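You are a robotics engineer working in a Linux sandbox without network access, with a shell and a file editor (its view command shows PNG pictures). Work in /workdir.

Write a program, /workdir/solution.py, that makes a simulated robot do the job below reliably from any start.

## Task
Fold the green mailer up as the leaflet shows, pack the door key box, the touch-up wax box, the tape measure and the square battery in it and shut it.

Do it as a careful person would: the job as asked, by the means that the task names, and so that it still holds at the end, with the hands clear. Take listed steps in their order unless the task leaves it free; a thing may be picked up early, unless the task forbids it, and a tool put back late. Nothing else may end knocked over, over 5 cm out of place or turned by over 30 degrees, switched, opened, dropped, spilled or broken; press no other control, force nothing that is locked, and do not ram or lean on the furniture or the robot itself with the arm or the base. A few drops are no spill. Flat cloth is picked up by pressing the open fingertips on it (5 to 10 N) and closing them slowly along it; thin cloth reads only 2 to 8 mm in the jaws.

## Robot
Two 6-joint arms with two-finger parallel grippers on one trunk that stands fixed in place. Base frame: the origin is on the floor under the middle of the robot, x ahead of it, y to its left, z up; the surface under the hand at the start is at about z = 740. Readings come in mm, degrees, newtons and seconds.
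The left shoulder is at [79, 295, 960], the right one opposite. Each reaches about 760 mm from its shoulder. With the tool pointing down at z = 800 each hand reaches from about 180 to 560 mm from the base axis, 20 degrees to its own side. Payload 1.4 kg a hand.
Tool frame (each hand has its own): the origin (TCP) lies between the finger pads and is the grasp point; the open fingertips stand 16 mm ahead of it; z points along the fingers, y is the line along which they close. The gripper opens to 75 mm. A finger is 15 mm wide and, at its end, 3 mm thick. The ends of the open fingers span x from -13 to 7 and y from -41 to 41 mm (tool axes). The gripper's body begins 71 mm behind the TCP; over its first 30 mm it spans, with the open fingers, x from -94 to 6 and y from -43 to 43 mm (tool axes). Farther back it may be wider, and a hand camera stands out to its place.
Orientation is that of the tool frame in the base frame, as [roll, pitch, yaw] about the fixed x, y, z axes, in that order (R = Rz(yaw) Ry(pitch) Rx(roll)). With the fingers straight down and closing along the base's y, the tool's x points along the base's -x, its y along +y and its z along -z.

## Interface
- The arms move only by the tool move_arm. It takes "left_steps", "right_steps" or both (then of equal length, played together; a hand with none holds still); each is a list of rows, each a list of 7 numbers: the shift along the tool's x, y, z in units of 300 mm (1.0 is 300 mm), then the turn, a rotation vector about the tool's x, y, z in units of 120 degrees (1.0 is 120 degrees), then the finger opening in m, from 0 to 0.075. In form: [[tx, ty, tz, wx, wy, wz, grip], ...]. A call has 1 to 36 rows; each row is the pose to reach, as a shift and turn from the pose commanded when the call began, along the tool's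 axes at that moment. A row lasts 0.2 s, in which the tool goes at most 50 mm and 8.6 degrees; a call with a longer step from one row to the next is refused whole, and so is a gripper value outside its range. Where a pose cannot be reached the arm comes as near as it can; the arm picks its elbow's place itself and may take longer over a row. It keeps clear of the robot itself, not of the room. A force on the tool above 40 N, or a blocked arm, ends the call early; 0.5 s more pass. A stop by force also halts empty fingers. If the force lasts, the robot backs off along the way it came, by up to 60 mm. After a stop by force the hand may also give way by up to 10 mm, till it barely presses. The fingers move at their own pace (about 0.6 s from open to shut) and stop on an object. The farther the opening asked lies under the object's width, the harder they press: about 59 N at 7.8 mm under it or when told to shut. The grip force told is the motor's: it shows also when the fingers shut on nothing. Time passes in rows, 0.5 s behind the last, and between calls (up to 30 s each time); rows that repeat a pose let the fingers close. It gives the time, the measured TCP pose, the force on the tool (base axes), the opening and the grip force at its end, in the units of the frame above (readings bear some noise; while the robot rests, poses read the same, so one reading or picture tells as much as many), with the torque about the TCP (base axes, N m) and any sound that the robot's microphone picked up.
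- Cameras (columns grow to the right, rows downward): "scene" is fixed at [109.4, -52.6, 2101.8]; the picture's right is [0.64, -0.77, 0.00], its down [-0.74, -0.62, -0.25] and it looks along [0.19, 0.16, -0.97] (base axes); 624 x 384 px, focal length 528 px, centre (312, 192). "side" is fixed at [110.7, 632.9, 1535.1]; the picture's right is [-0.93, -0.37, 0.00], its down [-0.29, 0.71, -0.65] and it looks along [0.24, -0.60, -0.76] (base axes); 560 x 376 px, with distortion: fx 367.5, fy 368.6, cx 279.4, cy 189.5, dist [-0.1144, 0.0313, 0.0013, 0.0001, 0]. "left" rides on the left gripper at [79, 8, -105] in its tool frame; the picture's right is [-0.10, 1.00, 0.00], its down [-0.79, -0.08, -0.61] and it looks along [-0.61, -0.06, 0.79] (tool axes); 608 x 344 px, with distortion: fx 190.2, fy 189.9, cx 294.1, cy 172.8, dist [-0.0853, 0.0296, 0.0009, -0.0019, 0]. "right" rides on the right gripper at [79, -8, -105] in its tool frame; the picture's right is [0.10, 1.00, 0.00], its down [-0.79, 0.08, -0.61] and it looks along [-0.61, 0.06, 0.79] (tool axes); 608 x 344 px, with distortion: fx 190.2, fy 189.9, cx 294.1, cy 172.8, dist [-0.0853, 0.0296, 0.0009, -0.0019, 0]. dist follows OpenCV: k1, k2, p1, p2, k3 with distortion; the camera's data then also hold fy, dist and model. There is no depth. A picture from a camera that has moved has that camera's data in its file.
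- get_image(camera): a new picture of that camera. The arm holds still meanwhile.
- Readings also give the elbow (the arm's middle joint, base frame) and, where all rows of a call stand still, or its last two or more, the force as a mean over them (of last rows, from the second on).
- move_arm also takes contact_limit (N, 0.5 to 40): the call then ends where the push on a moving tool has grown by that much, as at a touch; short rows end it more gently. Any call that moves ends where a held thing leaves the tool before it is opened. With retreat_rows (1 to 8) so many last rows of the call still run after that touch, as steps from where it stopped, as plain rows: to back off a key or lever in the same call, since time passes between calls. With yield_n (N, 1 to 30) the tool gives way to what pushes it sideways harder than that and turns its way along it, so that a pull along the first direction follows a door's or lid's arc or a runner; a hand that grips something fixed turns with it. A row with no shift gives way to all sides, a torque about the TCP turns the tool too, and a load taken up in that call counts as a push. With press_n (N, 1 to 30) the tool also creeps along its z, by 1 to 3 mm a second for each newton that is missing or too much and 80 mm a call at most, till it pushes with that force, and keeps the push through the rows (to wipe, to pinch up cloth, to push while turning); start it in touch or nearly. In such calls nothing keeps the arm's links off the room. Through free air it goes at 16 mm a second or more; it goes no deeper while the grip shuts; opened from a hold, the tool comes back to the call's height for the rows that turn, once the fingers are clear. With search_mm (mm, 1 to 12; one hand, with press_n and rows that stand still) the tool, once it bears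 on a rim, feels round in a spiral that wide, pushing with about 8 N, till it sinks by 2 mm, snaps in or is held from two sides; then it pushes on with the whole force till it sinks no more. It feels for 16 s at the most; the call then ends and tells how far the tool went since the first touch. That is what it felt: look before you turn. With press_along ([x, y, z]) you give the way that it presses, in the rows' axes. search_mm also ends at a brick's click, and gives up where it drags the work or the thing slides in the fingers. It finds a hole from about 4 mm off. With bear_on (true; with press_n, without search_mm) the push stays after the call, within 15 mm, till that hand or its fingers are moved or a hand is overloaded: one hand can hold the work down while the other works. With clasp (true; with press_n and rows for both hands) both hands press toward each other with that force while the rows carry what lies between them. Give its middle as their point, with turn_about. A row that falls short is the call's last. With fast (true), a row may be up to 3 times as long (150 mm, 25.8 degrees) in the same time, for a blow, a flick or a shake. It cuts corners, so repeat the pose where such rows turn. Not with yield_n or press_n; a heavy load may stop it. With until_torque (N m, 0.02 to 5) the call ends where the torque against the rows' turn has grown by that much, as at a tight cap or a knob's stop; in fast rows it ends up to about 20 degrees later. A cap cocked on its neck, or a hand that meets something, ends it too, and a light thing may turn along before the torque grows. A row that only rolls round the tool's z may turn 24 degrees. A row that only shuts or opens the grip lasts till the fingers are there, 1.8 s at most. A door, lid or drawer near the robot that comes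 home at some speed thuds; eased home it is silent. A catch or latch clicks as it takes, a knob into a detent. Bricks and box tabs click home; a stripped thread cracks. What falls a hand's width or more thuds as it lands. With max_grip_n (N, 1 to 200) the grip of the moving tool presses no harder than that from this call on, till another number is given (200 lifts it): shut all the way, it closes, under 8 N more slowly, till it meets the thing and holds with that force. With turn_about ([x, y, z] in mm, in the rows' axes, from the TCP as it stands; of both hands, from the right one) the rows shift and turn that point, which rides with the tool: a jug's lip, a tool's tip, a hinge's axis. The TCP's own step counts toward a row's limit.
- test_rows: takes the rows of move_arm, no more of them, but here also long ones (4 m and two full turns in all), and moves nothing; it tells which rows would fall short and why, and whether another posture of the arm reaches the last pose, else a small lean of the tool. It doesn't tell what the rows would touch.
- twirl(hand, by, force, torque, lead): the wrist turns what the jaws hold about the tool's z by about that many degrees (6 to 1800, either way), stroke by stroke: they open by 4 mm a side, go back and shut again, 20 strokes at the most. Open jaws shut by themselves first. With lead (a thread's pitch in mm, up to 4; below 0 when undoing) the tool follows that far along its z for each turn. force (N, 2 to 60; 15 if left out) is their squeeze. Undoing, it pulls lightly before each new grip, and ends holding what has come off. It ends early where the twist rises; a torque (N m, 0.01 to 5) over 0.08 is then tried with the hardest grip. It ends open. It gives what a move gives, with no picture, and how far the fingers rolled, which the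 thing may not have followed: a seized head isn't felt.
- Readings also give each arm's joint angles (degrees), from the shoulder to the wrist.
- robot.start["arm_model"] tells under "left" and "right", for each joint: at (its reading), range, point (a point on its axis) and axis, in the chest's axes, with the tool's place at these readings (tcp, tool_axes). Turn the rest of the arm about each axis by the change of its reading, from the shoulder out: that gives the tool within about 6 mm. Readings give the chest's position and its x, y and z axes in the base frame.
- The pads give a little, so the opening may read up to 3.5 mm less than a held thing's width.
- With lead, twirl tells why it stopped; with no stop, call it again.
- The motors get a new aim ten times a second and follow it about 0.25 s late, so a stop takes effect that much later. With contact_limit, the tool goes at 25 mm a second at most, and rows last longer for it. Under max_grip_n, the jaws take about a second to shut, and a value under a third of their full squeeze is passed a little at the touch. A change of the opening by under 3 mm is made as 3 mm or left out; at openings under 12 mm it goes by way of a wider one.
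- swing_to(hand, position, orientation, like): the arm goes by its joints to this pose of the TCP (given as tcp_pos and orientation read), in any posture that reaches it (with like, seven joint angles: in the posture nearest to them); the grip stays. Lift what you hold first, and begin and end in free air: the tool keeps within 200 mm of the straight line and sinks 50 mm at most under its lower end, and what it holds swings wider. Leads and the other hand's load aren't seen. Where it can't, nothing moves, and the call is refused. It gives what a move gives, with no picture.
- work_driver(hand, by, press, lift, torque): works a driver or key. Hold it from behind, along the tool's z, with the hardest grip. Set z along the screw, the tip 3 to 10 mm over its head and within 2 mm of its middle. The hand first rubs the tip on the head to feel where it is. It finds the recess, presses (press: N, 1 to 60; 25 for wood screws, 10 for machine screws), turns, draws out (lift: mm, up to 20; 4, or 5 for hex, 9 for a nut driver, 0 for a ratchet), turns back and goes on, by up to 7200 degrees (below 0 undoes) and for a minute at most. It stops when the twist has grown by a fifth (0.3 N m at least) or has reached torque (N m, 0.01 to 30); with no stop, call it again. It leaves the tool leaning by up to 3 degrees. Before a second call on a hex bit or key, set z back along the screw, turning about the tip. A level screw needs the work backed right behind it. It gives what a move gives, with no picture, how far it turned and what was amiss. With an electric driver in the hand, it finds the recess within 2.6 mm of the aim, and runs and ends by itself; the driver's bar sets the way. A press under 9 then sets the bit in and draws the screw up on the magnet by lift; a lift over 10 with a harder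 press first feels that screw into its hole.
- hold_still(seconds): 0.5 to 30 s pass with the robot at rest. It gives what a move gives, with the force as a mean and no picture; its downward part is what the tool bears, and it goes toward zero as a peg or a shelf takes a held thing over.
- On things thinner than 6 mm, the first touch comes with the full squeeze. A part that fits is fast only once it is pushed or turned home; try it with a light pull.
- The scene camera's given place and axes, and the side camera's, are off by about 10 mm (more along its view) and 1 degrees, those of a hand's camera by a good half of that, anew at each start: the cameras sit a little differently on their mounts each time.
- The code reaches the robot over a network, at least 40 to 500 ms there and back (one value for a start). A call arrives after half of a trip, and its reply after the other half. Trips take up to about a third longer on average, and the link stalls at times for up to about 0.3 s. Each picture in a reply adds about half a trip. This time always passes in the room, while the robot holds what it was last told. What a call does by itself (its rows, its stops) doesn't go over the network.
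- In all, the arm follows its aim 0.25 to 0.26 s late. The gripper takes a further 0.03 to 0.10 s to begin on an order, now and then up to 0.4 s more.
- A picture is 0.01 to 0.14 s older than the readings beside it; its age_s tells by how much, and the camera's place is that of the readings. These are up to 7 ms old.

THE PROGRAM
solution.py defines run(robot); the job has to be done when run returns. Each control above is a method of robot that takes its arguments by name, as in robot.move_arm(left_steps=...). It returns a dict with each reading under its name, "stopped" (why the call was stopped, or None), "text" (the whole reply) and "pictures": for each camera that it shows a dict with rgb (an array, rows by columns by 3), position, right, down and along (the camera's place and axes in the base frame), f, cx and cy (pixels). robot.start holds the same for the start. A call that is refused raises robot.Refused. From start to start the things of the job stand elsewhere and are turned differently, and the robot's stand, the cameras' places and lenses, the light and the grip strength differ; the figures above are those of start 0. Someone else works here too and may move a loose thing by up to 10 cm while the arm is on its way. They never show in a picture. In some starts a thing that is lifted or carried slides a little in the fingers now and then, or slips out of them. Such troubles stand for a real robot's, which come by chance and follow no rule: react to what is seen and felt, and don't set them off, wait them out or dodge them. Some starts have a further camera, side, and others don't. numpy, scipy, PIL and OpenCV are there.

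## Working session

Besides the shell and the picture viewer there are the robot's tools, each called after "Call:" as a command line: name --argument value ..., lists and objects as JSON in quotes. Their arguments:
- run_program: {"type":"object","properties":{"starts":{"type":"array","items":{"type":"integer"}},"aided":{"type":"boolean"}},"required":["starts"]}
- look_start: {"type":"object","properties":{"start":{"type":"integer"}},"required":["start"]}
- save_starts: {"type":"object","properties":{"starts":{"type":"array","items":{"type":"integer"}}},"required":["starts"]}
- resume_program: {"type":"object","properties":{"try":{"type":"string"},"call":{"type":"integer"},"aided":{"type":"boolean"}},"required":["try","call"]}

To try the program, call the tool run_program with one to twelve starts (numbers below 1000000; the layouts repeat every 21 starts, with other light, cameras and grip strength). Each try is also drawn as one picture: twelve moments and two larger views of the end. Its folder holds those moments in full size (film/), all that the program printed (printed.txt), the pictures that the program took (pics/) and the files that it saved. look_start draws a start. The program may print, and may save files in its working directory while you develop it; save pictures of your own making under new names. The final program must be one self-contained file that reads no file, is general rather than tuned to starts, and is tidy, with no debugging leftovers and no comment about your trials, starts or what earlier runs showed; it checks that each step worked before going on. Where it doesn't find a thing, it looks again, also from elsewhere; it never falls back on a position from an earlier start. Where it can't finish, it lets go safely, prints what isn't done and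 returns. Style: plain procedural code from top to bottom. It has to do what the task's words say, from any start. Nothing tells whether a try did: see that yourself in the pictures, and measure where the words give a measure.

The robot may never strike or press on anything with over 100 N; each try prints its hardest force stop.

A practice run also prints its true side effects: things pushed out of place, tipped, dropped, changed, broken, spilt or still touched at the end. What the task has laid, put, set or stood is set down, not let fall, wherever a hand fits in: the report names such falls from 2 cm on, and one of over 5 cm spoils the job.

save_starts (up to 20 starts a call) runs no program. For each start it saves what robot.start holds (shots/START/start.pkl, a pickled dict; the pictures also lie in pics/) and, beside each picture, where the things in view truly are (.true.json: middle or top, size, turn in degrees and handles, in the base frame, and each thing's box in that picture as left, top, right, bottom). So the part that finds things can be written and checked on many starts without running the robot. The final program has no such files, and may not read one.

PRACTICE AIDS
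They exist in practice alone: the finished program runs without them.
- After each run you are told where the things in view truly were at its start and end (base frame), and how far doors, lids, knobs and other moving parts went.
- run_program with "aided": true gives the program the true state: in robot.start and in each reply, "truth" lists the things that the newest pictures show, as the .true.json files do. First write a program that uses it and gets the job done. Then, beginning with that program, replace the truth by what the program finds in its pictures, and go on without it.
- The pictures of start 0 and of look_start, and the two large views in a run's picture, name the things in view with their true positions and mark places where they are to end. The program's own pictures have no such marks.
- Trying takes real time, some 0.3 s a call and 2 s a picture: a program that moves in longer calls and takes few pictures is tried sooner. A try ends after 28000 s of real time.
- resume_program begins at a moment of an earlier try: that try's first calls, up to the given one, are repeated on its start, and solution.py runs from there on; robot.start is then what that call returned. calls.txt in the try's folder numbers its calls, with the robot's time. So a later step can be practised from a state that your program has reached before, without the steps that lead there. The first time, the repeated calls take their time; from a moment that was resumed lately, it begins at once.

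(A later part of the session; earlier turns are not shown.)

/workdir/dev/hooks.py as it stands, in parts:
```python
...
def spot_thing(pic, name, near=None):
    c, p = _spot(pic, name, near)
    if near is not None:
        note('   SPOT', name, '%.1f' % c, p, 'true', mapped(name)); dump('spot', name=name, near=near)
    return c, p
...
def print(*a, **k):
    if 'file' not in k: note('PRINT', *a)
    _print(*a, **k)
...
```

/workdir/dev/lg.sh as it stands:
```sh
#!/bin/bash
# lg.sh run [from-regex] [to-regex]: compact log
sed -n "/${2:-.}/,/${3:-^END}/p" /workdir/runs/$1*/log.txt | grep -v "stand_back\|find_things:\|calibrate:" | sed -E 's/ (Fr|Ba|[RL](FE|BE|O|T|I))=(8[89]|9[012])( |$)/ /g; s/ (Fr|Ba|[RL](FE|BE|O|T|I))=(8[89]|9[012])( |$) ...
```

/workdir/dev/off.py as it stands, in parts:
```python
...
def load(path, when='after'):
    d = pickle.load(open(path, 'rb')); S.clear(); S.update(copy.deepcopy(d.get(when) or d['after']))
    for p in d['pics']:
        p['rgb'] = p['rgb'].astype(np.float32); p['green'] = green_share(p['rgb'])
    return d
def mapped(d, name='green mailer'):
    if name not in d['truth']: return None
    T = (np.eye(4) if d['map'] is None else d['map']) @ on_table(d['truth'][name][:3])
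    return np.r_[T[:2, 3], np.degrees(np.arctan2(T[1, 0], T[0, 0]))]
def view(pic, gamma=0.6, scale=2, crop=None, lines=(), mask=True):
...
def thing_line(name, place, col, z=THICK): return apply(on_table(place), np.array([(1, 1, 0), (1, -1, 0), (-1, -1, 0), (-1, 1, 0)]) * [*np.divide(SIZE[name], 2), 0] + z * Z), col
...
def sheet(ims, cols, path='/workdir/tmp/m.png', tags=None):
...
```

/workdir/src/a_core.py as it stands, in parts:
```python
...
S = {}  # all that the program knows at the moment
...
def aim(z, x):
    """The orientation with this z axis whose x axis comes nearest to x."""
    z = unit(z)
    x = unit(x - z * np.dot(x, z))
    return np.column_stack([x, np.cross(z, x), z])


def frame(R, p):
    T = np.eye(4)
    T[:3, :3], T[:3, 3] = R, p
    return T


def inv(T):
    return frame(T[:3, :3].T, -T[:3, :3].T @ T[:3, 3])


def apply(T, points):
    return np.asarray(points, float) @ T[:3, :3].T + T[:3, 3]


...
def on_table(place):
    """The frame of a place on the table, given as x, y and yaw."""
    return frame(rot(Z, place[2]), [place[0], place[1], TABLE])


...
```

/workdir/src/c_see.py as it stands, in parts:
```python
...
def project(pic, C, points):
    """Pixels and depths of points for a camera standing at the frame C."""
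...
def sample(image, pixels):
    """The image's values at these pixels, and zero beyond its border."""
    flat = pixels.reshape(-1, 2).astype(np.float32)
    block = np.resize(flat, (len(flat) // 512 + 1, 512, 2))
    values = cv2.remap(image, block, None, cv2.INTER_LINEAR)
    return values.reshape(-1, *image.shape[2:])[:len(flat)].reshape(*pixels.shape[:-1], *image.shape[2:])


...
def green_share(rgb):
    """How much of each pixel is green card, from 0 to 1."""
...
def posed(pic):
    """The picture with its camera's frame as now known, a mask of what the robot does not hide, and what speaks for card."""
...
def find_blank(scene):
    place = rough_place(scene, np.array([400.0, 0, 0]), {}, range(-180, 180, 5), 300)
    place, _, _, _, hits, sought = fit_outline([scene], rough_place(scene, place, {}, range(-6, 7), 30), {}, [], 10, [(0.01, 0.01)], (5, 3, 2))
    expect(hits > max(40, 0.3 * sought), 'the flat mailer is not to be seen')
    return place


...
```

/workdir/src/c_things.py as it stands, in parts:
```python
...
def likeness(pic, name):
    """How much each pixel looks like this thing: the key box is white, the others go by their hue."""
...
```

View /workdir/runs/048_start11/film.png

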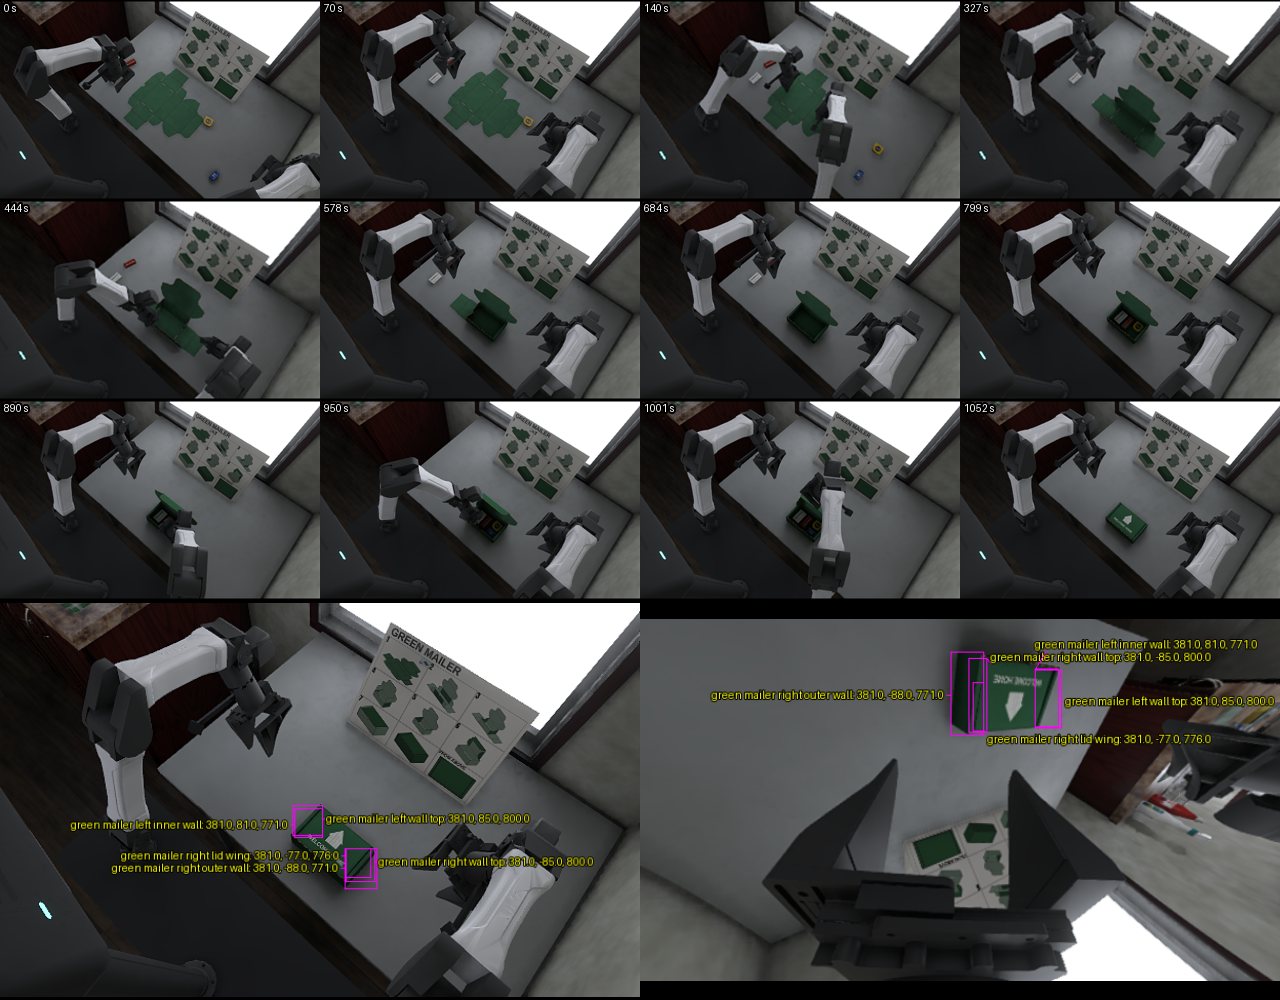

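```bash
cd /workdir; for s in 11 8 7 15; do echo == $s; dev/lg.sh 048_start$s/ "ATTEMPT creasing" "ATTEMPT turning the m" 2>/dev/null || true; sed -n '/ATTEMPT creasing/,/ATTEMPT turning the m/p' runs/048_start$s/log.txt | grep -v "stand_back\|let_go" | cut -c3-170 | head -${N:-44}; done 2>/dev/null
```

```text
== 11
TEMPT creasing the front and back walls call 82 t157
83 t162 lift_front_edge:2 l(-22,-78,67) w75 F(8,-2,0) box(394,49,178) 
84 t163 lift_front_edge:3 l(-22,-82,21) w75 F(-1,1,2) box(394,49,178) 
86 t167 lift_front_edge:5 l(-28,-80,2) w75 F(5,-1,22) box(394,49,178) 
87 t169 lift_front_edge:6 l(-28,-83,2) w62/5 F(1,-1,21) box(395,51,178) 
88 t175 lift_front_edge:9 l(-32,-69,4) w0/21 F(-3,4,12) box(396,60,179) Fr=4
89 t176 lift_front_edge:10 l(-31,-69,6) w0/22 F(-7,4,-1) box(396,60,179) Fr=4
90 t178 lift_front_edge:11 l(-30,-84,21) w75 F(-8,3,4) box(395,49,179) Fr=4
91 t180 lift_front_edge:12 l(-29,-81,42) w75 F(0,0,-3) box(395,49,179) Fr=4
92 t182 crease_long_walls:3 r(-18,129,100) w0 F(0,0,2) box(395,49,179) Fr=4
93 t187 crease_long_walls:4 l(-15,-122,29) w34 F(0,-1,2) r(-20,85,21) w0 F(5,3,2) box(395,49,179) Fr=4
94 t191 crease_long_walls:6 l(-20,-114,18) w33 F(2,-1,5) r(-17,88,0) w0 F(4,1,18) box(395,49,179) Fr=4
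95 t194 crease_long_walls:8 l(-22,-81,18) w34 F(-2,-3,0) box(395,49,179)^3/3 Fr=7 Ba=3
96 t196 crease_long_walls:9 l(-22,-80,22) w2 F(0,3,-3) box(395,49,179)^5/4 Fr=23 Ba=4
97 t200 crease_long_walls:11 l(-21,11,132) w2 F(9,-7,-4) box(395,15,178)^51/70 Fr=13 Ba=69
98 t203 crease_long_walls:12 r(-17,84,11) w0 F(0,2,-3) box(393,14,178)^53/67 Fr=16 Ba=64 Li=3
99 t206 crease_long_walls:13 l(-20,-82,25) w2 F(6,1,3) r(-20,143,138) w0 F(1,-1,-3) box(392,51,178)^6/6 Fr=22 Ba=31
100 t213 crease_long_walls:15 l(-20,-73,29) w2 F(0,0,2) box(393,52,178) Fr=60 Ba=30
101 t214 crease_long_walls:16 l(-20,-71,30) w30 F(2,1,2) box(393,50,178) Fr=52 Ba=30
102 t216 crease_long_walls:17 l(-22,-98,77) w30 F(0,1,-3) box(393,50,178) Fr=52 Ba=30
RVEY 106 (391,50,178) err [-1.6  0.1  0.3] Fr=55/52 Ba=30/30 cpu 1.5
TEMPT raising the front and back walls call 106 t219
107 t224 overfold_long_walls:3 l(-19,-140,78) w0 F(0,0,2) r(-15,62,169) w0 F(8,4,-1) box(393,50,178) Fr=52 Ba=30
109 t227 overfold_long_walls:5 l(-19,-96,15) w0 F(1,0,3) r(-17,28,16) w0 F(-1,1,2) box(393,50,178) Fr=52 Ba=30
110 t232 overfold_long_walls:6 r(-17,27,0) w0 F(4,3,18) box(393,50,178) Fr=52 Ba=30
111 t237 overfold_long_walls:9 l(-16,-36,22) w0 F(3,-7,10) box(393,50,178) Fr=136 Ba=30
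112 t241 overfold_long_walls:10 r(-18,25,15) w0 F(0,0,-3) box(390,39,176) Fr=133 Ba=29
113 t246 overfold_long_walls:11 r(-14,209,31) w0 F(-6,2,-4) box(390,39,176) Fr=134 Ba=29
114 t252 overfold_long_walls:12 r(-18,64,56) w0 F(7,4,6) box(390,39,176) Fr=135 Ba=94
115 t256 overfold_long_walls:15 r(-20,32,31) w0 F(5,9,10) box(390,39,176) Fr=135 Ba=140 LBE=-7
117 t286 overfold_long_walls:17 r(-19,131,55) w0 F(-5,-1,-4) box(390,39,176) Fr=136 Ba=84
118 t290 overfold_long_walls:18 l(-18,-139,67) w0 F(1,0,-4) box(388,23,176) Fr=80 Ba=82
119 t292 overfold_long_walls:19 l(-20,-160,150) w0 F(1,2,-3) r(-20,210,119) w0 F(0,-1,-4) box(388,23,176) Fr=80 Ba=82
RVEY 123 (390,21,177) err [ 1.1 -2.1  0.5] Fr=82/80 Ba=80/82 cpu 1.3
TEMPT turning the mailer call 123 t295
== 8
TEMPT creasing the front and back walls call 115 t208
116 t212 lift_front_edge:2 l(-21,-80,69) w75 F(1,1,2) box(344,42,-174) 
117 t214 lift_front_edge:3 l(-21,-83,24) w75 F(0,1,2) box(344,42,-174) 
119 t217 lift_front_edge:5 l(-25,-80,1) w75 F(4,-1,28) box(344,42,-174) 
120 t219 lift_front_edge:6 l(-25,-83,1) w66/11 F(2,-2,27) box(344,45,-174) 
121 t225 lift_front_edge:9 l(-29,-66,3) w0/18 F(0,2,12) box(345,55,-174) Fr=8
122 t226 lift_front_edge:10 l(-29,-68,5) w0/18 F(-5,6,-1) box(345,55,-174) Fr=8
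123 t228 lift_front_edge:11 l(-28,-95,21) w74 F(-6,2,11) box(345,53,-174) Fr=8
124 t230 lift_front_edge:12 l(-29,-78,42) w75 F(0,2,-3) box(344,50,-174) Fr=8
125 t232 crease_long_walls:3 r(-16,129,101) w0 F(1,0,3) box(344,50,-174) Fr=8
126 t236 crease_long_walls:4 l(-14,-121,27) w34 F(1,-1,2) r(-20,85,20) w0 F(0,1,2) box(344,50,-174) Fr=8
127 t240 crease_long_walls:6 l(-19,-114,17) w34 F(4,-1,6) r(-20,88,1) w0 F(-1,0,19) box(344,50,-174) Fr=8
128 t243 crease_long_walls:8 l(-22,-83,17) w34 F(-1,-6,4) box(344,50,-174)^3/3 Fr=10 Ba=3
129 t244 crease_long_walls:9 l(-24,-81,19) w2 F(0,2,-3) box(344,50,-174)^5/4 Fr=25 Ba=4
130 t248 crease_long_walls:11 l(-18,-35,102) w2 F(9,-15,-13) box(342,36,-173)^49/35 Fr=60 Ba=17 Li=18
131 t251 crease_long_walls:12 r(-16,91,16) w0 F(-1,3,-1) box(340,30,-174)^55/34 Fr=61 Ba=14 Li=18
132 t254 crease_long_walls:13 l(-17,-85,16) w2 F(4,1,3) r(-17,141,136) w0 F(0,-2,-2) box(337,52,-174)^4/2 Fr=29 Ba=9 Li=6 RO=-4
133 t261 crease_long_walls:15 l(-14,-76,27) w2 F(-2,0,1) box(334,51,-174)^5/3 Fr=58 Ba=8 Li=5 RO=-4
134 t262 crease_long_walls:16 l(-17,-72,29) w30 F(1,0,-3) box(335,48,-174)^10/8 Fr=50 Ba=8 Li=5 RO=-4
135 t263 crease_long_walls:17 l(-21,-100,76) w30 F(0,2,-3) box(335,48,-174)^10/8 Fr=50 Ba=8 Li=5
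RVEY 139 (339,39,-174) err [ 4.5 -8.7 -0.1] Fr=60/50 Ba=-12 Li=17/5 RO=0 cpu 1.6
140 t272 crease_long_walls:3 r(-16,131,102) w0 F(1,0,2) box(335,48,-174)^10/8 Ba=8 Li=5
141 t276 crease_long_walls:4 l(-13,-122,28) w35 F(1,-1,3) r(-20,86,21) w0 F(0,1,3) box(335,49,-174)^10/8 Fr=49 Ba=8 Li=5
142 t280 crease_long_walls:6 l(-19,-115,17) w34 F(5,-2,8) r(-18,87,1) w0 F(3,2,20) box(335,49,-174)^8/8 Fr=49 Ba=8 Li=5
143 t282 crease_long_walls:8 l(-22,-106,18) w35 F(2,1,1) box(335,49,-174)^8/8 Fr=49 Ba=8 Li=5 STOP stopped in row 5 (left hand): the force on the tool passed its limit 
INT Trouble with creasing the front and back walls: stopped in row 5 (left hand): the force on the tool passed its limit at 40 N (the readings are from after the stop);
RVEY 155 (339,42,-174) err [ 4.1 -7.1 -0.2] Fr=59/49 Ba=-10 Li=16/5 RO=0 cpu 1.5
156 t308 crease_long_walls:3 r(-17,131,103) w0 F(1,1,2) box(335,49,-174)^10/8 Ba=8 Li=5 RO=-4
157 t312 crease_long_walls:4 l(-15,-120,30) w35 F(0,-1,2) r(-22,86,23) w0 F(-1,1,3) box(335,49,-174)^10/8 Fr=49 Ba=8 Li=5
158 t316 crease_long_walls:6 l(-21,-112,17) w34 F(5,-1,5) r(-21,87,1) w0 F(-1,1,16) box(335,49,-174)^8/8 Fr=49 Ba=8 Li=5
159 t319 crease_long_walls:8 l(-23,-83,17) w34 F(-2,-6,2) box(335,49,-174)^9/8 Fr=52 Ba=8 Li=5
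160 t320 crease_long_walls:9 l(-17,-80,17) w0 F(0,1,-4) box(335,49,-174)^9/9 Fr=50 Ba=8 Li=5
INT Trouble with creasing the front and back walls: the fingers did not get under the front wall.
RVEY 168 (339,39,-174) err [  4.4 -10.3   0.1] Fr=60/50 Ba=-13 Li=19/5 cpu 1.3
INT Not done: creasing the front and back walls failed. The mailer is not packed and shut.
D t333 calls 168
== 7
TEMPT creasing the front and back walls call 181 t346
182 t351 lift_front_edge:2 l(-24,-78,69) w74 F(0,0,2) box(392,38,-172) 
183 t352 lift_front_edge:3 l(-22,-83,21) w74 F(0,0,2) box(392,38,-172) 
185 t356 lift_front_edge:5 l(-26,-80,-1) w74 F(5,-2,22) box(392,38,-172) 
186 t358 lift_front_edge:6 l(-26,-83,-1) w60/5 F(2,-4,22) box(392,40,-172) 
187 t364 lift_front_edge:9 l(-26,-82,13) w54/9 F(4,-6,15) box(392,40,-172) Fr=26
188 t366 lift_front_edge:10 l(-28,-73,12) w40 F(-6,4,0) box(392,38,-172) Fr=9
189 t367 lift_front_edge:11 l(-26,-79,18) w74 F(-7,4,10) box(391,33,-172) Fr=9
190 t369 lift_front_edge:12 l(-29,-79,41) w75 F(0,1,-3) box(391,33,-172) Fr=9
191 t371 crease_long_walls:3 r(-15,130,98) w0 F(9,-1,1) box(391,33,-172) Fr=9
192 t376 crease_long_walls:4 l(-15,-123,26) w34 F(0,-1,2) r(-20,85,21) w0 F(1,1,3) box(391,33,-172) Fr=9
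193 t380 crease_long_walls:6 l(-20,-115,16) w33 F(4,-2,6) r(-19,87,0) w0 F(-2,1,19) box(391,33,-172) Fr=9
194 t382 crease_long_walls:8 l(-24,-81,17) w34 F(-1,-4,3) box(391,33,-172) Fr=10
195 t384 crease_long_walls:9 l(-24,-81,21) w2 F(-3,4,-3) box(390,33,-172)^3/2 Fr=26
196 t388 crease_long_walls:11 l(-23,10,133) w2 F(6,-7,-3) box(394,2,-172)^50/66 Fr=16 Ba=65
197 t391 crease_long_walls:12 r(-16,85,11) w0 F(-1,1,-4) box(393,0,-172)^52/63 Fr=20 Ba=60 Li=3
198 t395 crease_long_walls:13 l(-19,-84,22) w2 F(-1,-1,3) r(-17,141,136) w0 F(0,0,-3) box(384,35,-173)^4/3 Fr=24 Ba=29
199 t401 crease_long_walls:15 l(-17,-75,32) w2 F(-2,1,-1) box(382,39,-172) Fr=60 Ba=28
200 t402 crease_long_walls:16 l(-19,-71,31) w30 F(6,-3,2) box(386,37,-173) Fr=53 Ba=28
201 t404 crease_long_walls:17 l(-22,-100,76) w30 F(0,2,-4) box(386,37,-173) Fr=53 Ba=28
RVEY 205 (384,39,-173) err [-1.2  2.   0. ] Fr=58/53 Ba=29/28 cpu 1.6
TEMPT raising the front and back walls call 205 t407
206 t413 overfold_long_walls:3 l(-16,-143,78) w0 F(0,-1,3) r(-16,55,170) w0 F(10,3,-1) box(386,37,-173) Fr=53 Ba=28
208 t416 overfold_long_walls:5 l(-18,-98,15) w0 F(-1,-2,3) r(-15,25,16) w0 F(-1,1,1) box(386,37,-173) Fr=53 Ba=28
209 t420 overfold_long_walls:6 r(-21,27,1) w0 F(2,0,17) box(386,37,-173) Fr=53 Ba=28
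210 t425 overfold_long_walls:9 l(-14,-53,2) w0 F(3,-12,6) box(386,37,-173) Fr=65 Ba=28
211 t428 overfold_long_walls:10 r(-16,25,16) w0 F(1,1,-4) box(386,21,-172)^10/10 Fr=54 Ba=27
212 t434 overfold_long_walls:11 r(-15,209,33) w0 F(-6,2,-3) box(387,15,-172)^26/27 Fr=54 Ba=27
213 t439 overfold_long_walls:12 r(-17,64,48) w0 F(7,0,2) box(387,15,-172)^26/27 Fr=54 Ba=27
214 t443 overfold_long_walls:15 r(-11,23,12) w0 F(7,3,3) box(386,20,-172)^8/8 Fr=54 Ba=27
216 t473 overfold_long_walls:17 r(-19,131,57) w0 F(2,0,-4) box(384,15,-172)^6/6 Fr=54 Ba=27
217 t478 overfold_long_walls:18 l(-19,-138,67) w0 F(1,1,-3) box(385,9,-172)^26/27 Fr=54 Ba=27
218 t479 overfold_long_walls:19 l(-23,-158,148) w0 F(-1,1,-2) r(-25,210,119) w0 F(-1,1,-2) box(385,9,-172)^26/27 Fr=54 Ba=27
RVEY 222 (383,14,-173) err [-2.   5.3 -0.3] Fr=81/54 Ba=-3/27 cpu 1.4
223 t488 overfold_long_walls:3 l(-15,-143,78) w0 F(-1,-1,4) r(-17,58,171) w0 F(8,3,-1) box(385,9,-172)^26/27 Fr=54 Ba=27
225 t491 overfold_long_walls:5 l(-18,-98,16) w0 F(0,-1,3) r(-16,26,17) w0 F(0,1,2) box(385,10,-172)^23/25 Fr=54 Ba=27
226 t495 overfold_long_walls:6 r(-20,26,1) w0 F(1,1,19) box(384,15,-172) Fr=54 Ba=27
227 t500 overfold_long_walls:9 l(-18,-40,18) w0 F(5,-10,9) box(384,15,-172) Fr=135 Ba=27
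228 t503 overfold_long_walls:10 r(-16,25,16) w0 F(0,1,-4) box(387,-11,-171) Fr=76 Ba=26
229 t509 overfold_long_walls:11 r(-16,214,34) w0 F(-1,4,-2) box(387,-9,-171) Fr=76 Ba=27
230 t514 overfold_long_walls:12 r(-20,64,56) w0 F(-1,3,4) box(389,-7,-171) Fr=80 Ba=102
231 t518 overfold_long_walls:15 r(-14,30,17) w0 F(6,5,4) box(386,13,-171)^41/48 Fr=111 Ba=63
233 t548 overfold_long_walls:17 r(-20,132,61) w0 F(2,-1,-2) box(393,-16,-169)^11/10 Fr=74 Ba=42
234 t552 overfold_long_walls:18 l(-19,-139,67) w0 F(-1,1,-3) box(394,-16,-169)^10/9 Fr=74 Ba=43
== 15
TEMPT creasing the front and back walls call 194 t319
195 t322 lift_front_edge:2 l(-22,-77,68) w74 F(0,0,2) box(391,37,-171) 
196 t323 lift_front_edge:3 l(-24,-83,21) w74 F(1,1,1) box(391,37,-171) 
198 t327 lift_front_edge:5 l(-28,-80,0) w74 F(5,-2,22) box(391,37,-171) 
199 t333 lift_front_edge:6 l(-27,-85,0) w58/8 F(1,-4,22) box(390,40,-171) 
200 t338 lift_front_edge:9 l(-28,-72,2) w0 F(2,-1,10) box(393,51,-169) Fr=5
201 t340 lift_front_edge:10 l(-28,-71,4) w0 F(1,-2,-2) box(393,51,-169) Fr=5
202 t341 lift_front_edge:11 l(-25,-90,19) w74 F(-1,-5,7) box(391,45,-170) Fr=5
203 t342 lift_front_edge:12 l(-27,-83,41) w74 F(-2,2,-3) box(390,43,-170) Fr=5
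204 t344 crease_long_walls:3 r(-14,128,98) w0 F(7,0,0) box(390,43,-170) Fr=5
205 t349 crease_long_walls:4 l(-14,-122,27) w34 F(0,-1,2) r(-20,84,21) w0 F(0,0,2) box(390,43,-170) Fr=5
206 t352 crease_long_walls:6 l(-20,-115,16) w34 F(3,-1,6) r(-19,88,0) w0 F(-3,0,19) box(390,43,-170) Fr=5
207 t355 crease_long_walls:8 l(-25,-90,16) w34 F(1,2,0) box(390,43,-170) Fr=9 STOP stopped in row 8 (left hand): the force on the tool passed its limit at 40 N (the rea
INT Trouble with creasing the front and back walls: stopped in row 8 (left hand): the force on the tool passed its limit at 40 N (the readings are from after the stop);
RVEY 219 (391,43,-170) err [ 0.1 -0.3 -0.1] Fr=8/8 cpu 1.3
220 t378 lift_front_edge:2 l(-25,-80,70) w75 F(0,-1,2) box(390,43,-170) Fr=8
221 t379 lift_front_edge:3 l(-25,-82,22) w75 F(0,0,2) box(390,43,-170) Fr=8
223 t382 lift_front_edge:5 l(-28,-79,0) w75 F(4,-2,22) box(390,43,-170) Fr=8
224 t388 lift_front_edge:6 l(-27,-86,0) w56/8 F(1,-4,23) box(390,46,-169) Fr=9
225 t394 lift_front_edge:9 l(-27,-82,14) w53/10 F(5,-7,15) box(390,46,-170) Fr=37
226 t396 lift_front_edge:10 l(-30,-69,12) w38 F(-1,0,0) box(391,38,-170) Fr=16
227 t397 lift_front_edge:11 l(-30,-79,18) w74 F(-4,1,9) box(391,35,-170) Fr=16
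228 t398 lift_front_edge:12 l(-30,-79,44) w75 F(-7,6,-2) box(390,35,-170) Fr=16
229 t400 crease_long_walls:3 r(-17,129,98) w0 F(7,0,0) box(390,35,-170) Fr=16
230 t405 crease_long_walls:4 l(-16,-122,27) w34 F(1,-1,3) r(-23,85,21) w0 F(2,1,2) box(390,35,-170) Fr=16
231 t408 crease_long_walls:6 l(-22,-114,16) w34 F(4,-2,6) r(-24,86,0) w0 F(1,0,17) box(390,35,-170) Fr=16
232 t411 crease_long_walls:8 l(-27,-82,16) w34 F(-1,-8,9) box(390,35,-170) Fr=16
233 t412 crease_long_walls:9 l(-25,-79,19) w2 F(-2,4,-4) box(390,35,-170) Fr=26
234 t416 crease_long_walls:11 l(-24,10,133) w2 F(8,-8,-3) box(394,5,-170)^49/64 Fr=19 Ba=64
235 t418 crease_long_walls:12 r(-23,84,12) w0 F(-4,0,-4) box(393,3,-169)^54/59 Fr=25 Ba=54 Li=4
236 t422 crease_long_walls:13 l(-20,-84,20) w2 F(2,-1,3) r(-22,141,135) w0 F(0,-2,-4) box(383,39,-171) Fr=28 Ba=28
237 t428 crease_long_walls:15 l(-20,-74,33) w2 F(-3,1,-1) box(383,43,-170) Fr=60 Ba=27
238 t429 crease_long_walls:16 l(-23,-71,34) w30 F(5,-1,2) box(386,41,-170) Fr=52 Ba=26
239 t430 crease_long_walls:17 l(-21,-100,78) w30 F(0,1,-3) box(386,41,-170) Fr=52 Ba=26
RVEY 243 (385,44,-171) err [-1.3  2.3 -0.6] Fr=57/52 Ba=28/26 cpu 1.2
TEMPT raising the front and back walls call 243 t433
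244 t438 overfold_long_walls:3 l(-16,-142,81) w0 F(0,1,2) r(-20,54,169) w0 F(9,1,-1) box(386,41,-170) Fr=52 Ba=26
246 t440 overfold_long_walls:5 l(-20,-97,17) w0 F(0,-1,2) r(-21,27,19) w0 F(-1,0,2) box(386,41,-170) Fr=52 Ba=26
247 t444 overfold_long_walls:6 r(-25,26,1) w0 F(4,2,19) box(386,41,-170) Fr=52 Ba=26
248 t449 overfold_long_walls:9 l(-16,-53,1) w0 F(5,-11,5) box(386,41,-170) Fr=65 Ba=26
249 t452 overfold_long_walls:10 r(-25,24,20) w0 F(-2,0,-4) box(387,24,-169)^12/12 Fr=55 Ba=26
250 t458 overfold_long_walls:11 r(-15,210,35) w0 F(-7,3,-4) box(388,20,-169)^24/26 Fr=55 Ba=26
251 t463 overfold_long_walls:12 r(-22,63,48) w0 F(7,1,2) box(388,20,-169)^24/26 Fr=55 Ba=26
252 t466 overfold_long_walls:15 r(-14,23,11) w0 F(8,2,2) box(387,24,-169)^8/8 Fr=55 Ba=25
```

```bash
cd /workdir
cat > tmp/v6.py <<'EOF'
exec(open('/workdir/dev/off.py').read())
d=load(glob.glob('runs/048_start0/survey_0135.pkl')[0]); sc=posed(d['pics'][0])
L=[(np.array([(x,-400,z),(x,400,z)],float),c) for x,z,c in ((171,864,(255,0,0)),(150,864,(255,255,0)),(130,864,(0,255,255)),(578,740,(255,0,255)))]
ims=[view(sc,gamma=0.45,scale=2,lines=L,mask=False)]
sheet(ims,1)
EOF
python3 tmp/v6.py; ls shots/0 shots/0/* | head -30; python3 -c "
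import json;d=json.load(open('/workdir/shots/0/pics/000_scene.true.json'));print([t['name'] for t in d] if isinstance(d,list) else d.keys())"
```

```text
shots/0/start.pkl

shots/0:
pics
start.pkl

shots/0/pics:
000_left.json
000_left.png
000_left.true.json
000_right.json
000_right.png
000_right.true.json
000_scene.json
000_scene.png
000_scene.true.json
000_side.json
000_side.png
000_side.true.json
dict_keys(['time_s', 'things'])
```

View /workdir/tmp/m.png

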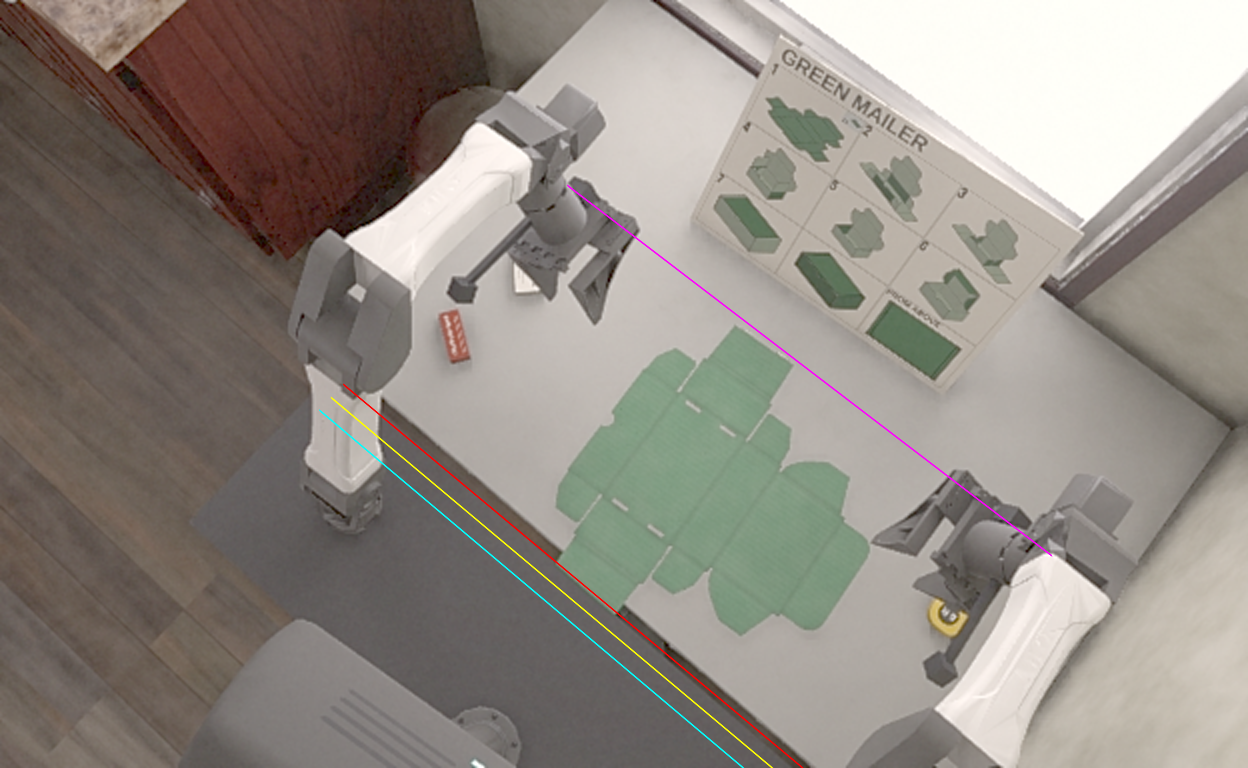

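```bash
cd /workdir; cat > tmp/v7.py <<'EOF'
exec(open('/workdir/dev/off.py').read())
ims=[]
for k in range(21):
    st=pickle.load(open('shots/%d/start.pkl'%k,'rb')); p=dict(st['pictures']['scene']); C=frame(aim(p['along'],p['right']),p['position'])
    import json
    tr=[t for t in json.load(open('shots/%d/pics/000_scene.true.json'%k))['things'] if t['name']=='green mailer'][0]
    p['rgb']=np.asarray(p['rgb'],np.float32); p['green']=green_share(p['rgb']); p.update(name='scene',given=C,arms=[])
    S.clear(); S['folds']={}
    sc=posed(p); pl=find_blank(sc); C=on_table([*tr['centre'][:2],tr['yaw']])@inv(on_table(pl))@C
    xs,ys=np.arange(740,520,-1.4),np.arange(300,-300,-1.4)
    P=np.stack(np.meshgrid(xs,ys,740.,indexing='ij'),-1)[:,:,0]
    im=sample(p['rgb'],project(p,C,P)[0]); im=(255*np.clip(im/np.percentile(im,95),0,1)**0.8).astype(np.uint8)
    for x,c in ((580,(255,0,0)),(600,(255,255,0)),(620,(0,255,255))): im[int((740-x)/1.4),::4]=c
    for y in (100,0,-100): im[::4,int((300-y)/1.4)]=(255,0,255)
    ims.append(im)
sheet(ims,3,tags=range(21))
EOF
python3 tmp/v7.py
```

```text
Traceback (most recent call last):
  File "/workdir/tmp/v7.py", line 9, in <module>
    sc=posed(p); pl=find_blank(sc); C=on_table([*tr['centre'][:2],tr['yaw']])@inv(on_table(pl))@C
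                    ~~~~~~~~~~^^^^
  File "<string>", line 314, in find_blank
  File "<string>", line 20, in expect
RuntimeError: the flat mailer is not to be seen
```

View /workdir/tmp/m.png

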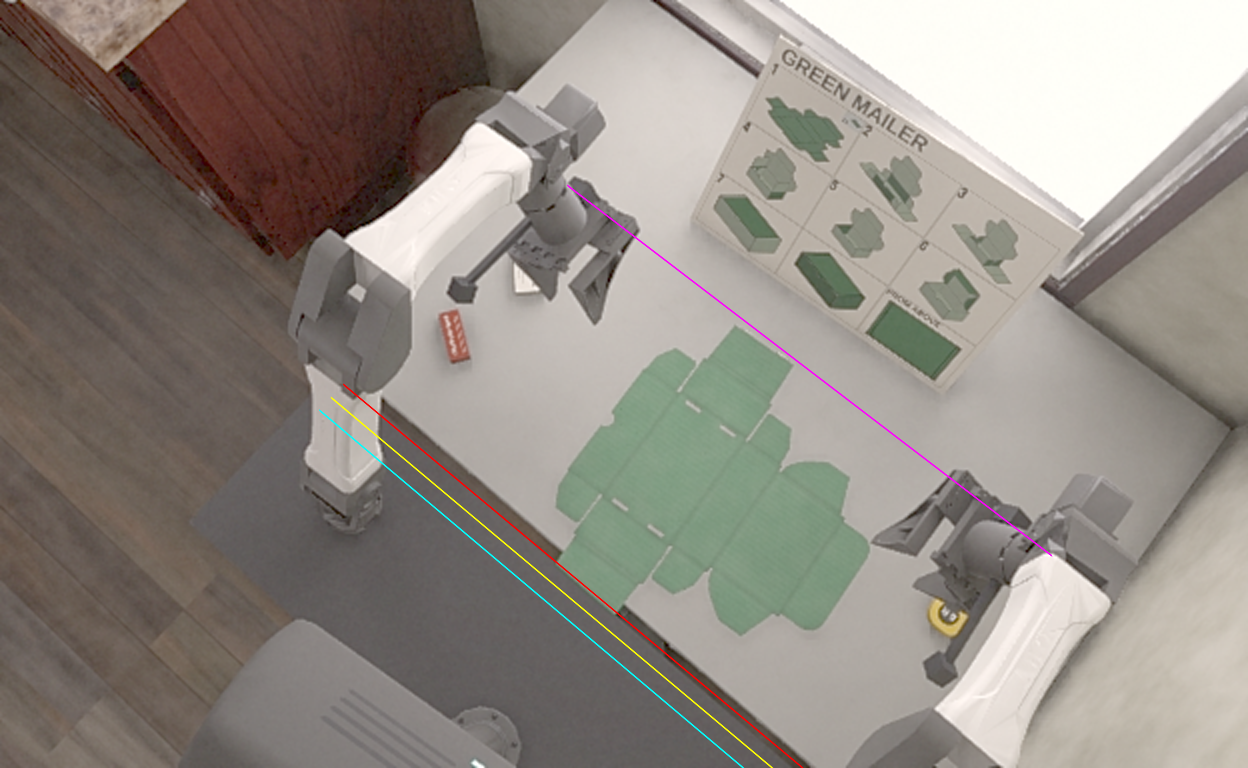

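```bash
cd /workdir; sed -i "s/pl=find_blank(sc); C=on_table(\[\*tr\['centre'\]\[:2\],tr\['yaw'\]\])@inv(on_table(pl))@C/t=np.array([*tr['centre'][:2],tr['yaw']]); pl=rough_place(sc,t,{},[0],50); pl=fit_outline([sc],pl,{},[],10,[(0.01,0.01)],(5,3,2))[0]; C=on_table(t)@inv(on_table(pl))@C/" tmp/v7.py; python3 tmp/v7.py
```

```text
(no output)
```

View /workdir/tmp/m.png

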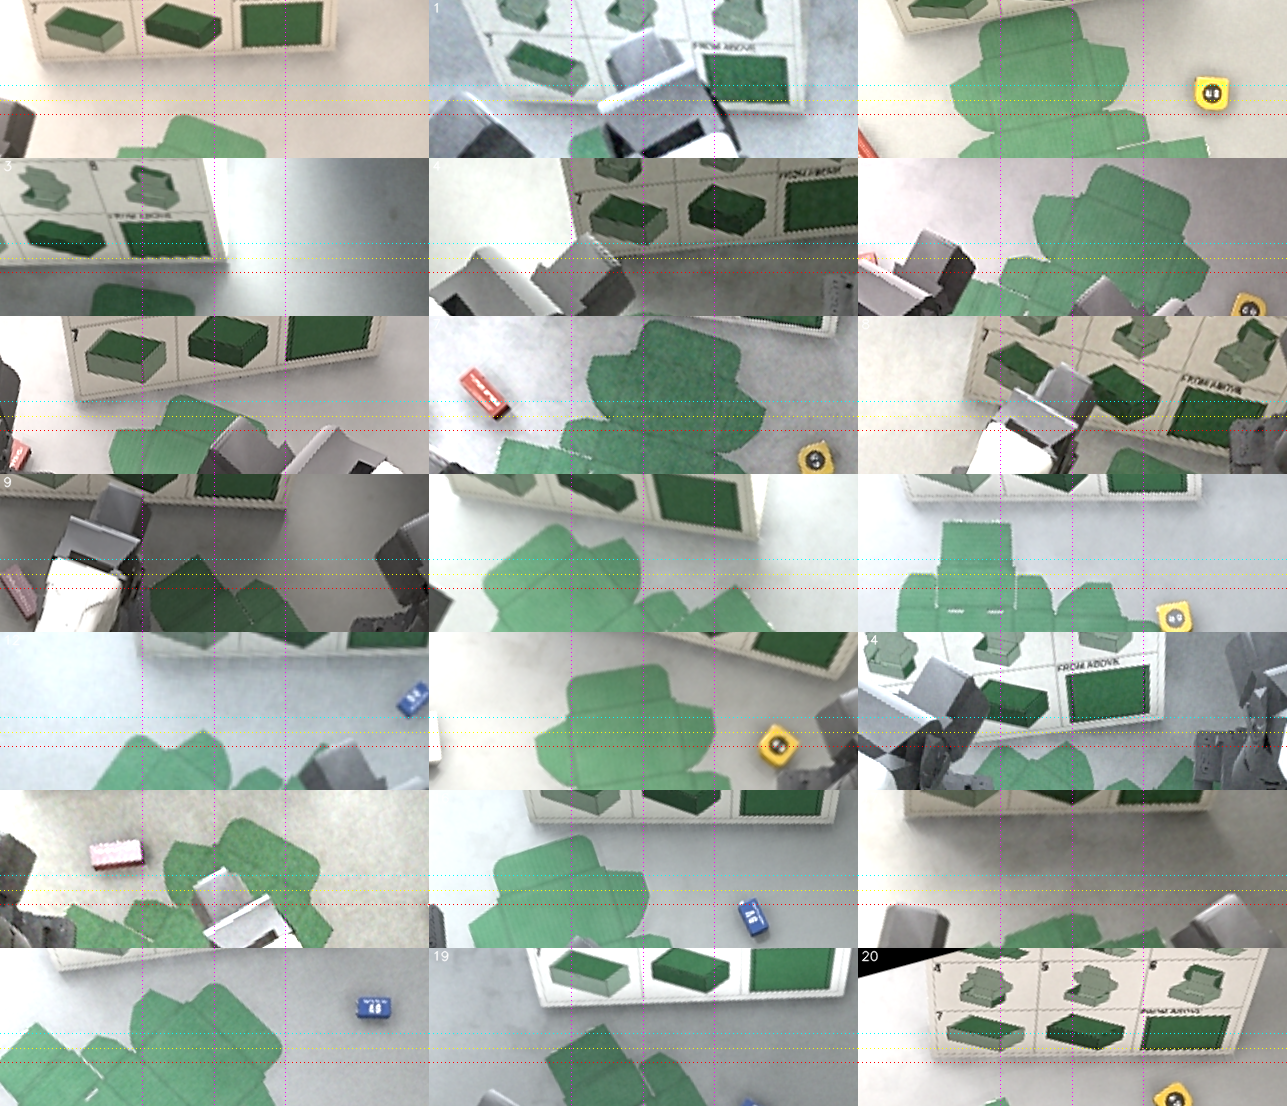

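```bash
cd /workdir
grep -h "THING\|SPOT\|PRINT\|CAL" runs/048_start20/log.txt | cut -c1-200 | head -12; echo; sed -n '/ATTEMPT packing the touch/,$p' runs/048_start15/log.txt | grep "THING\|SPOT\|pick_up" | cut -c1-150 | head -8; echo; sed -n '/ATTEMPT putting the touch/,/ATTEMPT putting the [ts][aq]/p' runs/048_start0/log.txt | cut -c1-130 | grep -v stand_back; cat tmp/c4.py tmp/s2.py
```

```text
CAL [314.9  60.7  23.1] [321.  58.  23. 741.   0.] {'left': array([ 0.5, -0.7,  1.4,  0.2,  2.4, -0.4,  0.1, -0.2, -0.9, -0. ,  0.4, -0.2, -0.1,  0.1, -0.1, -0.1,  0. ]), 'right': array([ 0.6,  0.1,  
THING door key box [449.3 369.3  31.7] true [454.2 369.   31.1] [748.   0.] in box [244.8 231.1]
THING touch-up wax box [220.  423.7  54.4] true [ 223.1  426.5 -125.9] [748.   0.] in box [ 55.2 371.1]
THING tape measure [ 518.  -135.7  -52.4] true [ 517.3 -136.9 -143.9] [748.   0.] in box [ 109.7 -260.3]
THING square battery [ 181.7 -115.3   63.3] true [ 181.3 -114.6   64.1] [748.   0.] in box [-191.6 -109.6]
   SPOT tape measure 2.6 [ 514.  -132.3  -65.1] true [ 517.3 -136.9 -143.9]
THING tape measure [ 504.  -342.   -63.4] true [ 509.8 -345.9  -81.9] [748.   0.] in box [  16.  -444.9]
PRINT Trouble with putting the square battery aside: the square battery is out of reach.
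THING square battery [ 181.7 -115.7   62.3] true [ 181.3 -114.6   64.1] [748.   0.] in box [-191.7 -110.3]
PRINT Trouble with putting the square battery aside: the square battery is out of reach.
THING square battery [ 181.7 -115.3   63.3] true [ 181.3 -114.6   64.1] [748.   0.] in box [-191.6 -109.9]
PRINT Trouble with putting the square battery aside: the square battery is out of reach.

  485 t999 pick_up:7 l(-342,118,72) w75 F(1,-1,2) box(397,-1,-89) RFE=90 RBE=90 LBE=90 RO=90 RT=77 RI=102
   SPOT touch-up wax box 0.5 [476.7 343.3  13.9] true [509.8 346.9  10.8]
THING touch-up wax box [511.7 345.    9.9] true [509.8 346.9  10.8] [748.   0.] in box [-344.9  115.5]
  498 t1019 pick_up:7 l(-345,117,70) w75 F(0,1,2) box(397,-1,-89) RFE=90 RBE=90 LBE=90 RO=90 RT=77 RI=102
   SPOT touch-up wax box 0.4 [473.7 343.7   9.9] true [509.8 346.9  10.8]
THING touch-up wax box [512.3 344.7   9.9] true [509.8 346.9  10.8] [748.   0.] in box [-344.5  115.9]
  511 t1039 pick_up:7 l(-344,116,69) w75 F(1,0,2) box(397,-1,-89) RFE=90 RBE=90 LBE=90 RO=90 RT=77 RI=102
   SPOT touch-up wax box 0.4 [481.3 345.7   6.9] true [509.8 346.9  10.8]

ATTEMPT putting the touch-up wax box aside call 46 t80
  47 t84 pick_up:7 l(-224,-150,64) w75 F(-3,4,-1) box(307,74,-110) 
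   SPOT touch-up wax box 3.9 [243.3 332.3  57.4] true [247.7 332.6  56.9]
  49 t85 pick_up:16 l(-216,-151,30) w52 F(-2,0,2) box(307,74,-110) 
  50 t87 pick_up:17 l(-218,-149,4) w52 F(-1,-1,4) box(307,74,-110) 
  51 t88 pick_up:18 l(-220,-148,5) w28 F(0,1,-2) box(307,74,-110) 
  52 t90 pick_up:21 l(-221,-146,32) w0 F(0,-1,-3) box(307,74,-110) 
  53 t93 carry:4 l(-271,-54,33) w0 F(3,-6,1) box(307,74,-110) 
  54 t94 put_down:2 l(-271,-56,25) w0 F(0,0,2) box(307,74,-110) 
  55 t96 put_down:3 l(-270,-54,5) w0 F(-2,-1,2) box(307,74,-110) 
PRINT Trouble with putting the touch-up wax box aside: the touch-up wax box slipped out of the fingers.
  56 t97 let_go:12 l(-270,-54,5) w0 F(0,-1,3) box(307,74,-110) 
  57 t100 let_go:13 l(-270,-55,133) w0 F(-2,-1,-2) box(307,74,-110) 
SURVEY 61 (308,75,-110) err [ 0.6  0.8 -0. ]  cpu 0.8
  62 t106 find_things:7 l(3,64,185) w75 F(-1,-9,-2) box(307,74,-110) 
  63 t107 find_things:8 l(2,66,185) w75 F(-1,-8,-2) box(307,74,-110) 
  66 t114 find_things:7 l(-353,-41,175) w75 F(-3,6,1) box(307,74,-110) 
  67 t115 find_things:8 l(-354,-40,175) w75 F(-3,5,1) box(307,74,-110) 
THING touch-up wax box [311.7 385.   54.4] true [314.6 380.4  54.9] [748.   0.] in box [-292.2 -102.6]
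ATTEMPT putting the tape measure aside call 70 t121
SRC='a_core b_model c_see c_things d_fold e_pack f_run'
exec(open('/workdir/dev/chk.py').read())
import json,glob,time; SKIP=('leaf','item')
def items(s):
    out={}
    for f in glob.glob('/workdir/shots/%d/pics/*.true.json'%s):
        for t in json.load(open(f))['things']:
            if t['name'] in SIZE or t['name']=='green mailer': out[t['name']]=np.r_[t['centre'][:2],t['yaw']]
    return out
def photo(c): return None
def posed(p): return p
def spot_thing(pic,name,near=None): return 2,S['things'][name].copy()
CUR=[0]
def width(h): return CUR[0]
_pd=put_down
def put_down(hand,name,T,gap):
    _pd(hand,name,T,gap); B=T@inv(LAST[3]); S['things'][name]=np.r_[B[:2,3],np.degrees(np.arctan2(B[1,0],B[0,0]))]
_ag=any_grasp
def any_grasp(n,p):
    global LAST
    LAST=_ag(n,p); CUR[0]=span_of(n,LAST[2])-1; R=rot(Z,-LAST[2])@LAST[3][:3,:3]
    print('  ',n,p,'room %.0f'%LAST[0],LAST[1],'turn',LAST[2],'lean %.0f tilt %.0f'%(np.degrees(np.arcsin(R[0,2])),np.degrees(np.arctan2(R[2,1],R[1,1]))),end=''); return LAST
if __name__=='__main__':
  for s in map(int,sys.argv[1:]):
    T=items(s); S['place']=T.pop('green mailer'); S['things']=T; print(s); t0=time.time()
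    for name in sorted(SIZE, key=lambda name: -abs(S['things'][name][1])):
        if not is_aside(name):
            try: put_aside(name); stand_back(*HANDS); print(' ->',S['things'][name],is_aside(name))
            except RuntimeError as e: print('FAIL',e)
# re-run thing spotting offline
exec(open('/workdir/dev/off.py').read())
def err(n,p,t):
    if p is None or t is None: return 'None'
    per=90 if n=='tape measure' else 180
    return '%.0f/%.0f'%(np.linalg.norm(p[:2]-t[:2]),(p[2]-t[2]+per/2)%per-per/2)
for pat in sys.argv[1:]:
  for f in sorted(glob.glob('runs/'+pat)):
    d=load(f); pics=list(map(posed,d['pics']))
    if d['kind']=='spot':
        n=d['name']; print(f[5:],n,*['%.1f %s |'%(c,err(n,p,mapped(d,n))) for g in (1,2,3) for c,p in [spot_thing(pics[-1],n,d['near'],g)]])
    else:
        print(f[5:],*['%s: %s ||'%(n.split()[-2][:3],' '.join('%s%.1f %s'%(q['name'][0],c,err(n,p,mapped(d,n))) for q in pics[:3] for c,p in [spot_thing(q,n)] if c>0.5)) for n in SIZE])
```

```bash
cd /workdir; cat > tmp/v8.py <<'EOF'
exec(open('/workdir/dev/off.py').read())
ims=[]
for f in sys.argv[1:]:
    d=load(sorted(glob.glob('runs/'+f))[0]); pic=posed(d['pics'][-1]); n=d['name']
    c,p=spot_thing(pic,n,d['near']); print(c,p,mapped(d,n))
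    ims+= [view(pic,gamma=1,scale=1,lines=[thing_line(n,mapped(d,n),(255,255,0)),thing_line(n,p,(0,0,255))],mask=False), np.clip(2*likeness(pic,n),0,1)]
    px=project(pic,pic['camera'],apply(on_table(mapped(d,n)),[[0,0,17],[20,10,17],[-20,-10,17],[0,-14,8],[0,14,8],[0,40,0]]))[0]; print(sample(pic['rgb'],px))
sheet(ims,2)
EOF
python3 tmp/v8.py '048_start15/spot_0486*' '048_start0/spot_0048*'
```

```text
0.4762910535632195 [476.7 343.3  13.9] [509.8 346.9  10.8]
[[132.5 105.5 112.1]
 [143.9 119.4 123.3]
 [122.1  97.9 101.8]
 [ 96.7  94.2  93.6]
 [116.6  83.2  84.5]
 [117.2 115.8 110.2]]
3.897196132823516 [243.3 332.3  57.4] [247.7 332.6  56.9]
[[ 97.6  28.6  21.2]
 [ 91.5  33.9  25.1]
 [120.2  78.9  77.2]
 [109.  110.6 111.3]
 [ 90.9  25.1  16.5]
 [ 88.4  90.1  89.8]]
```

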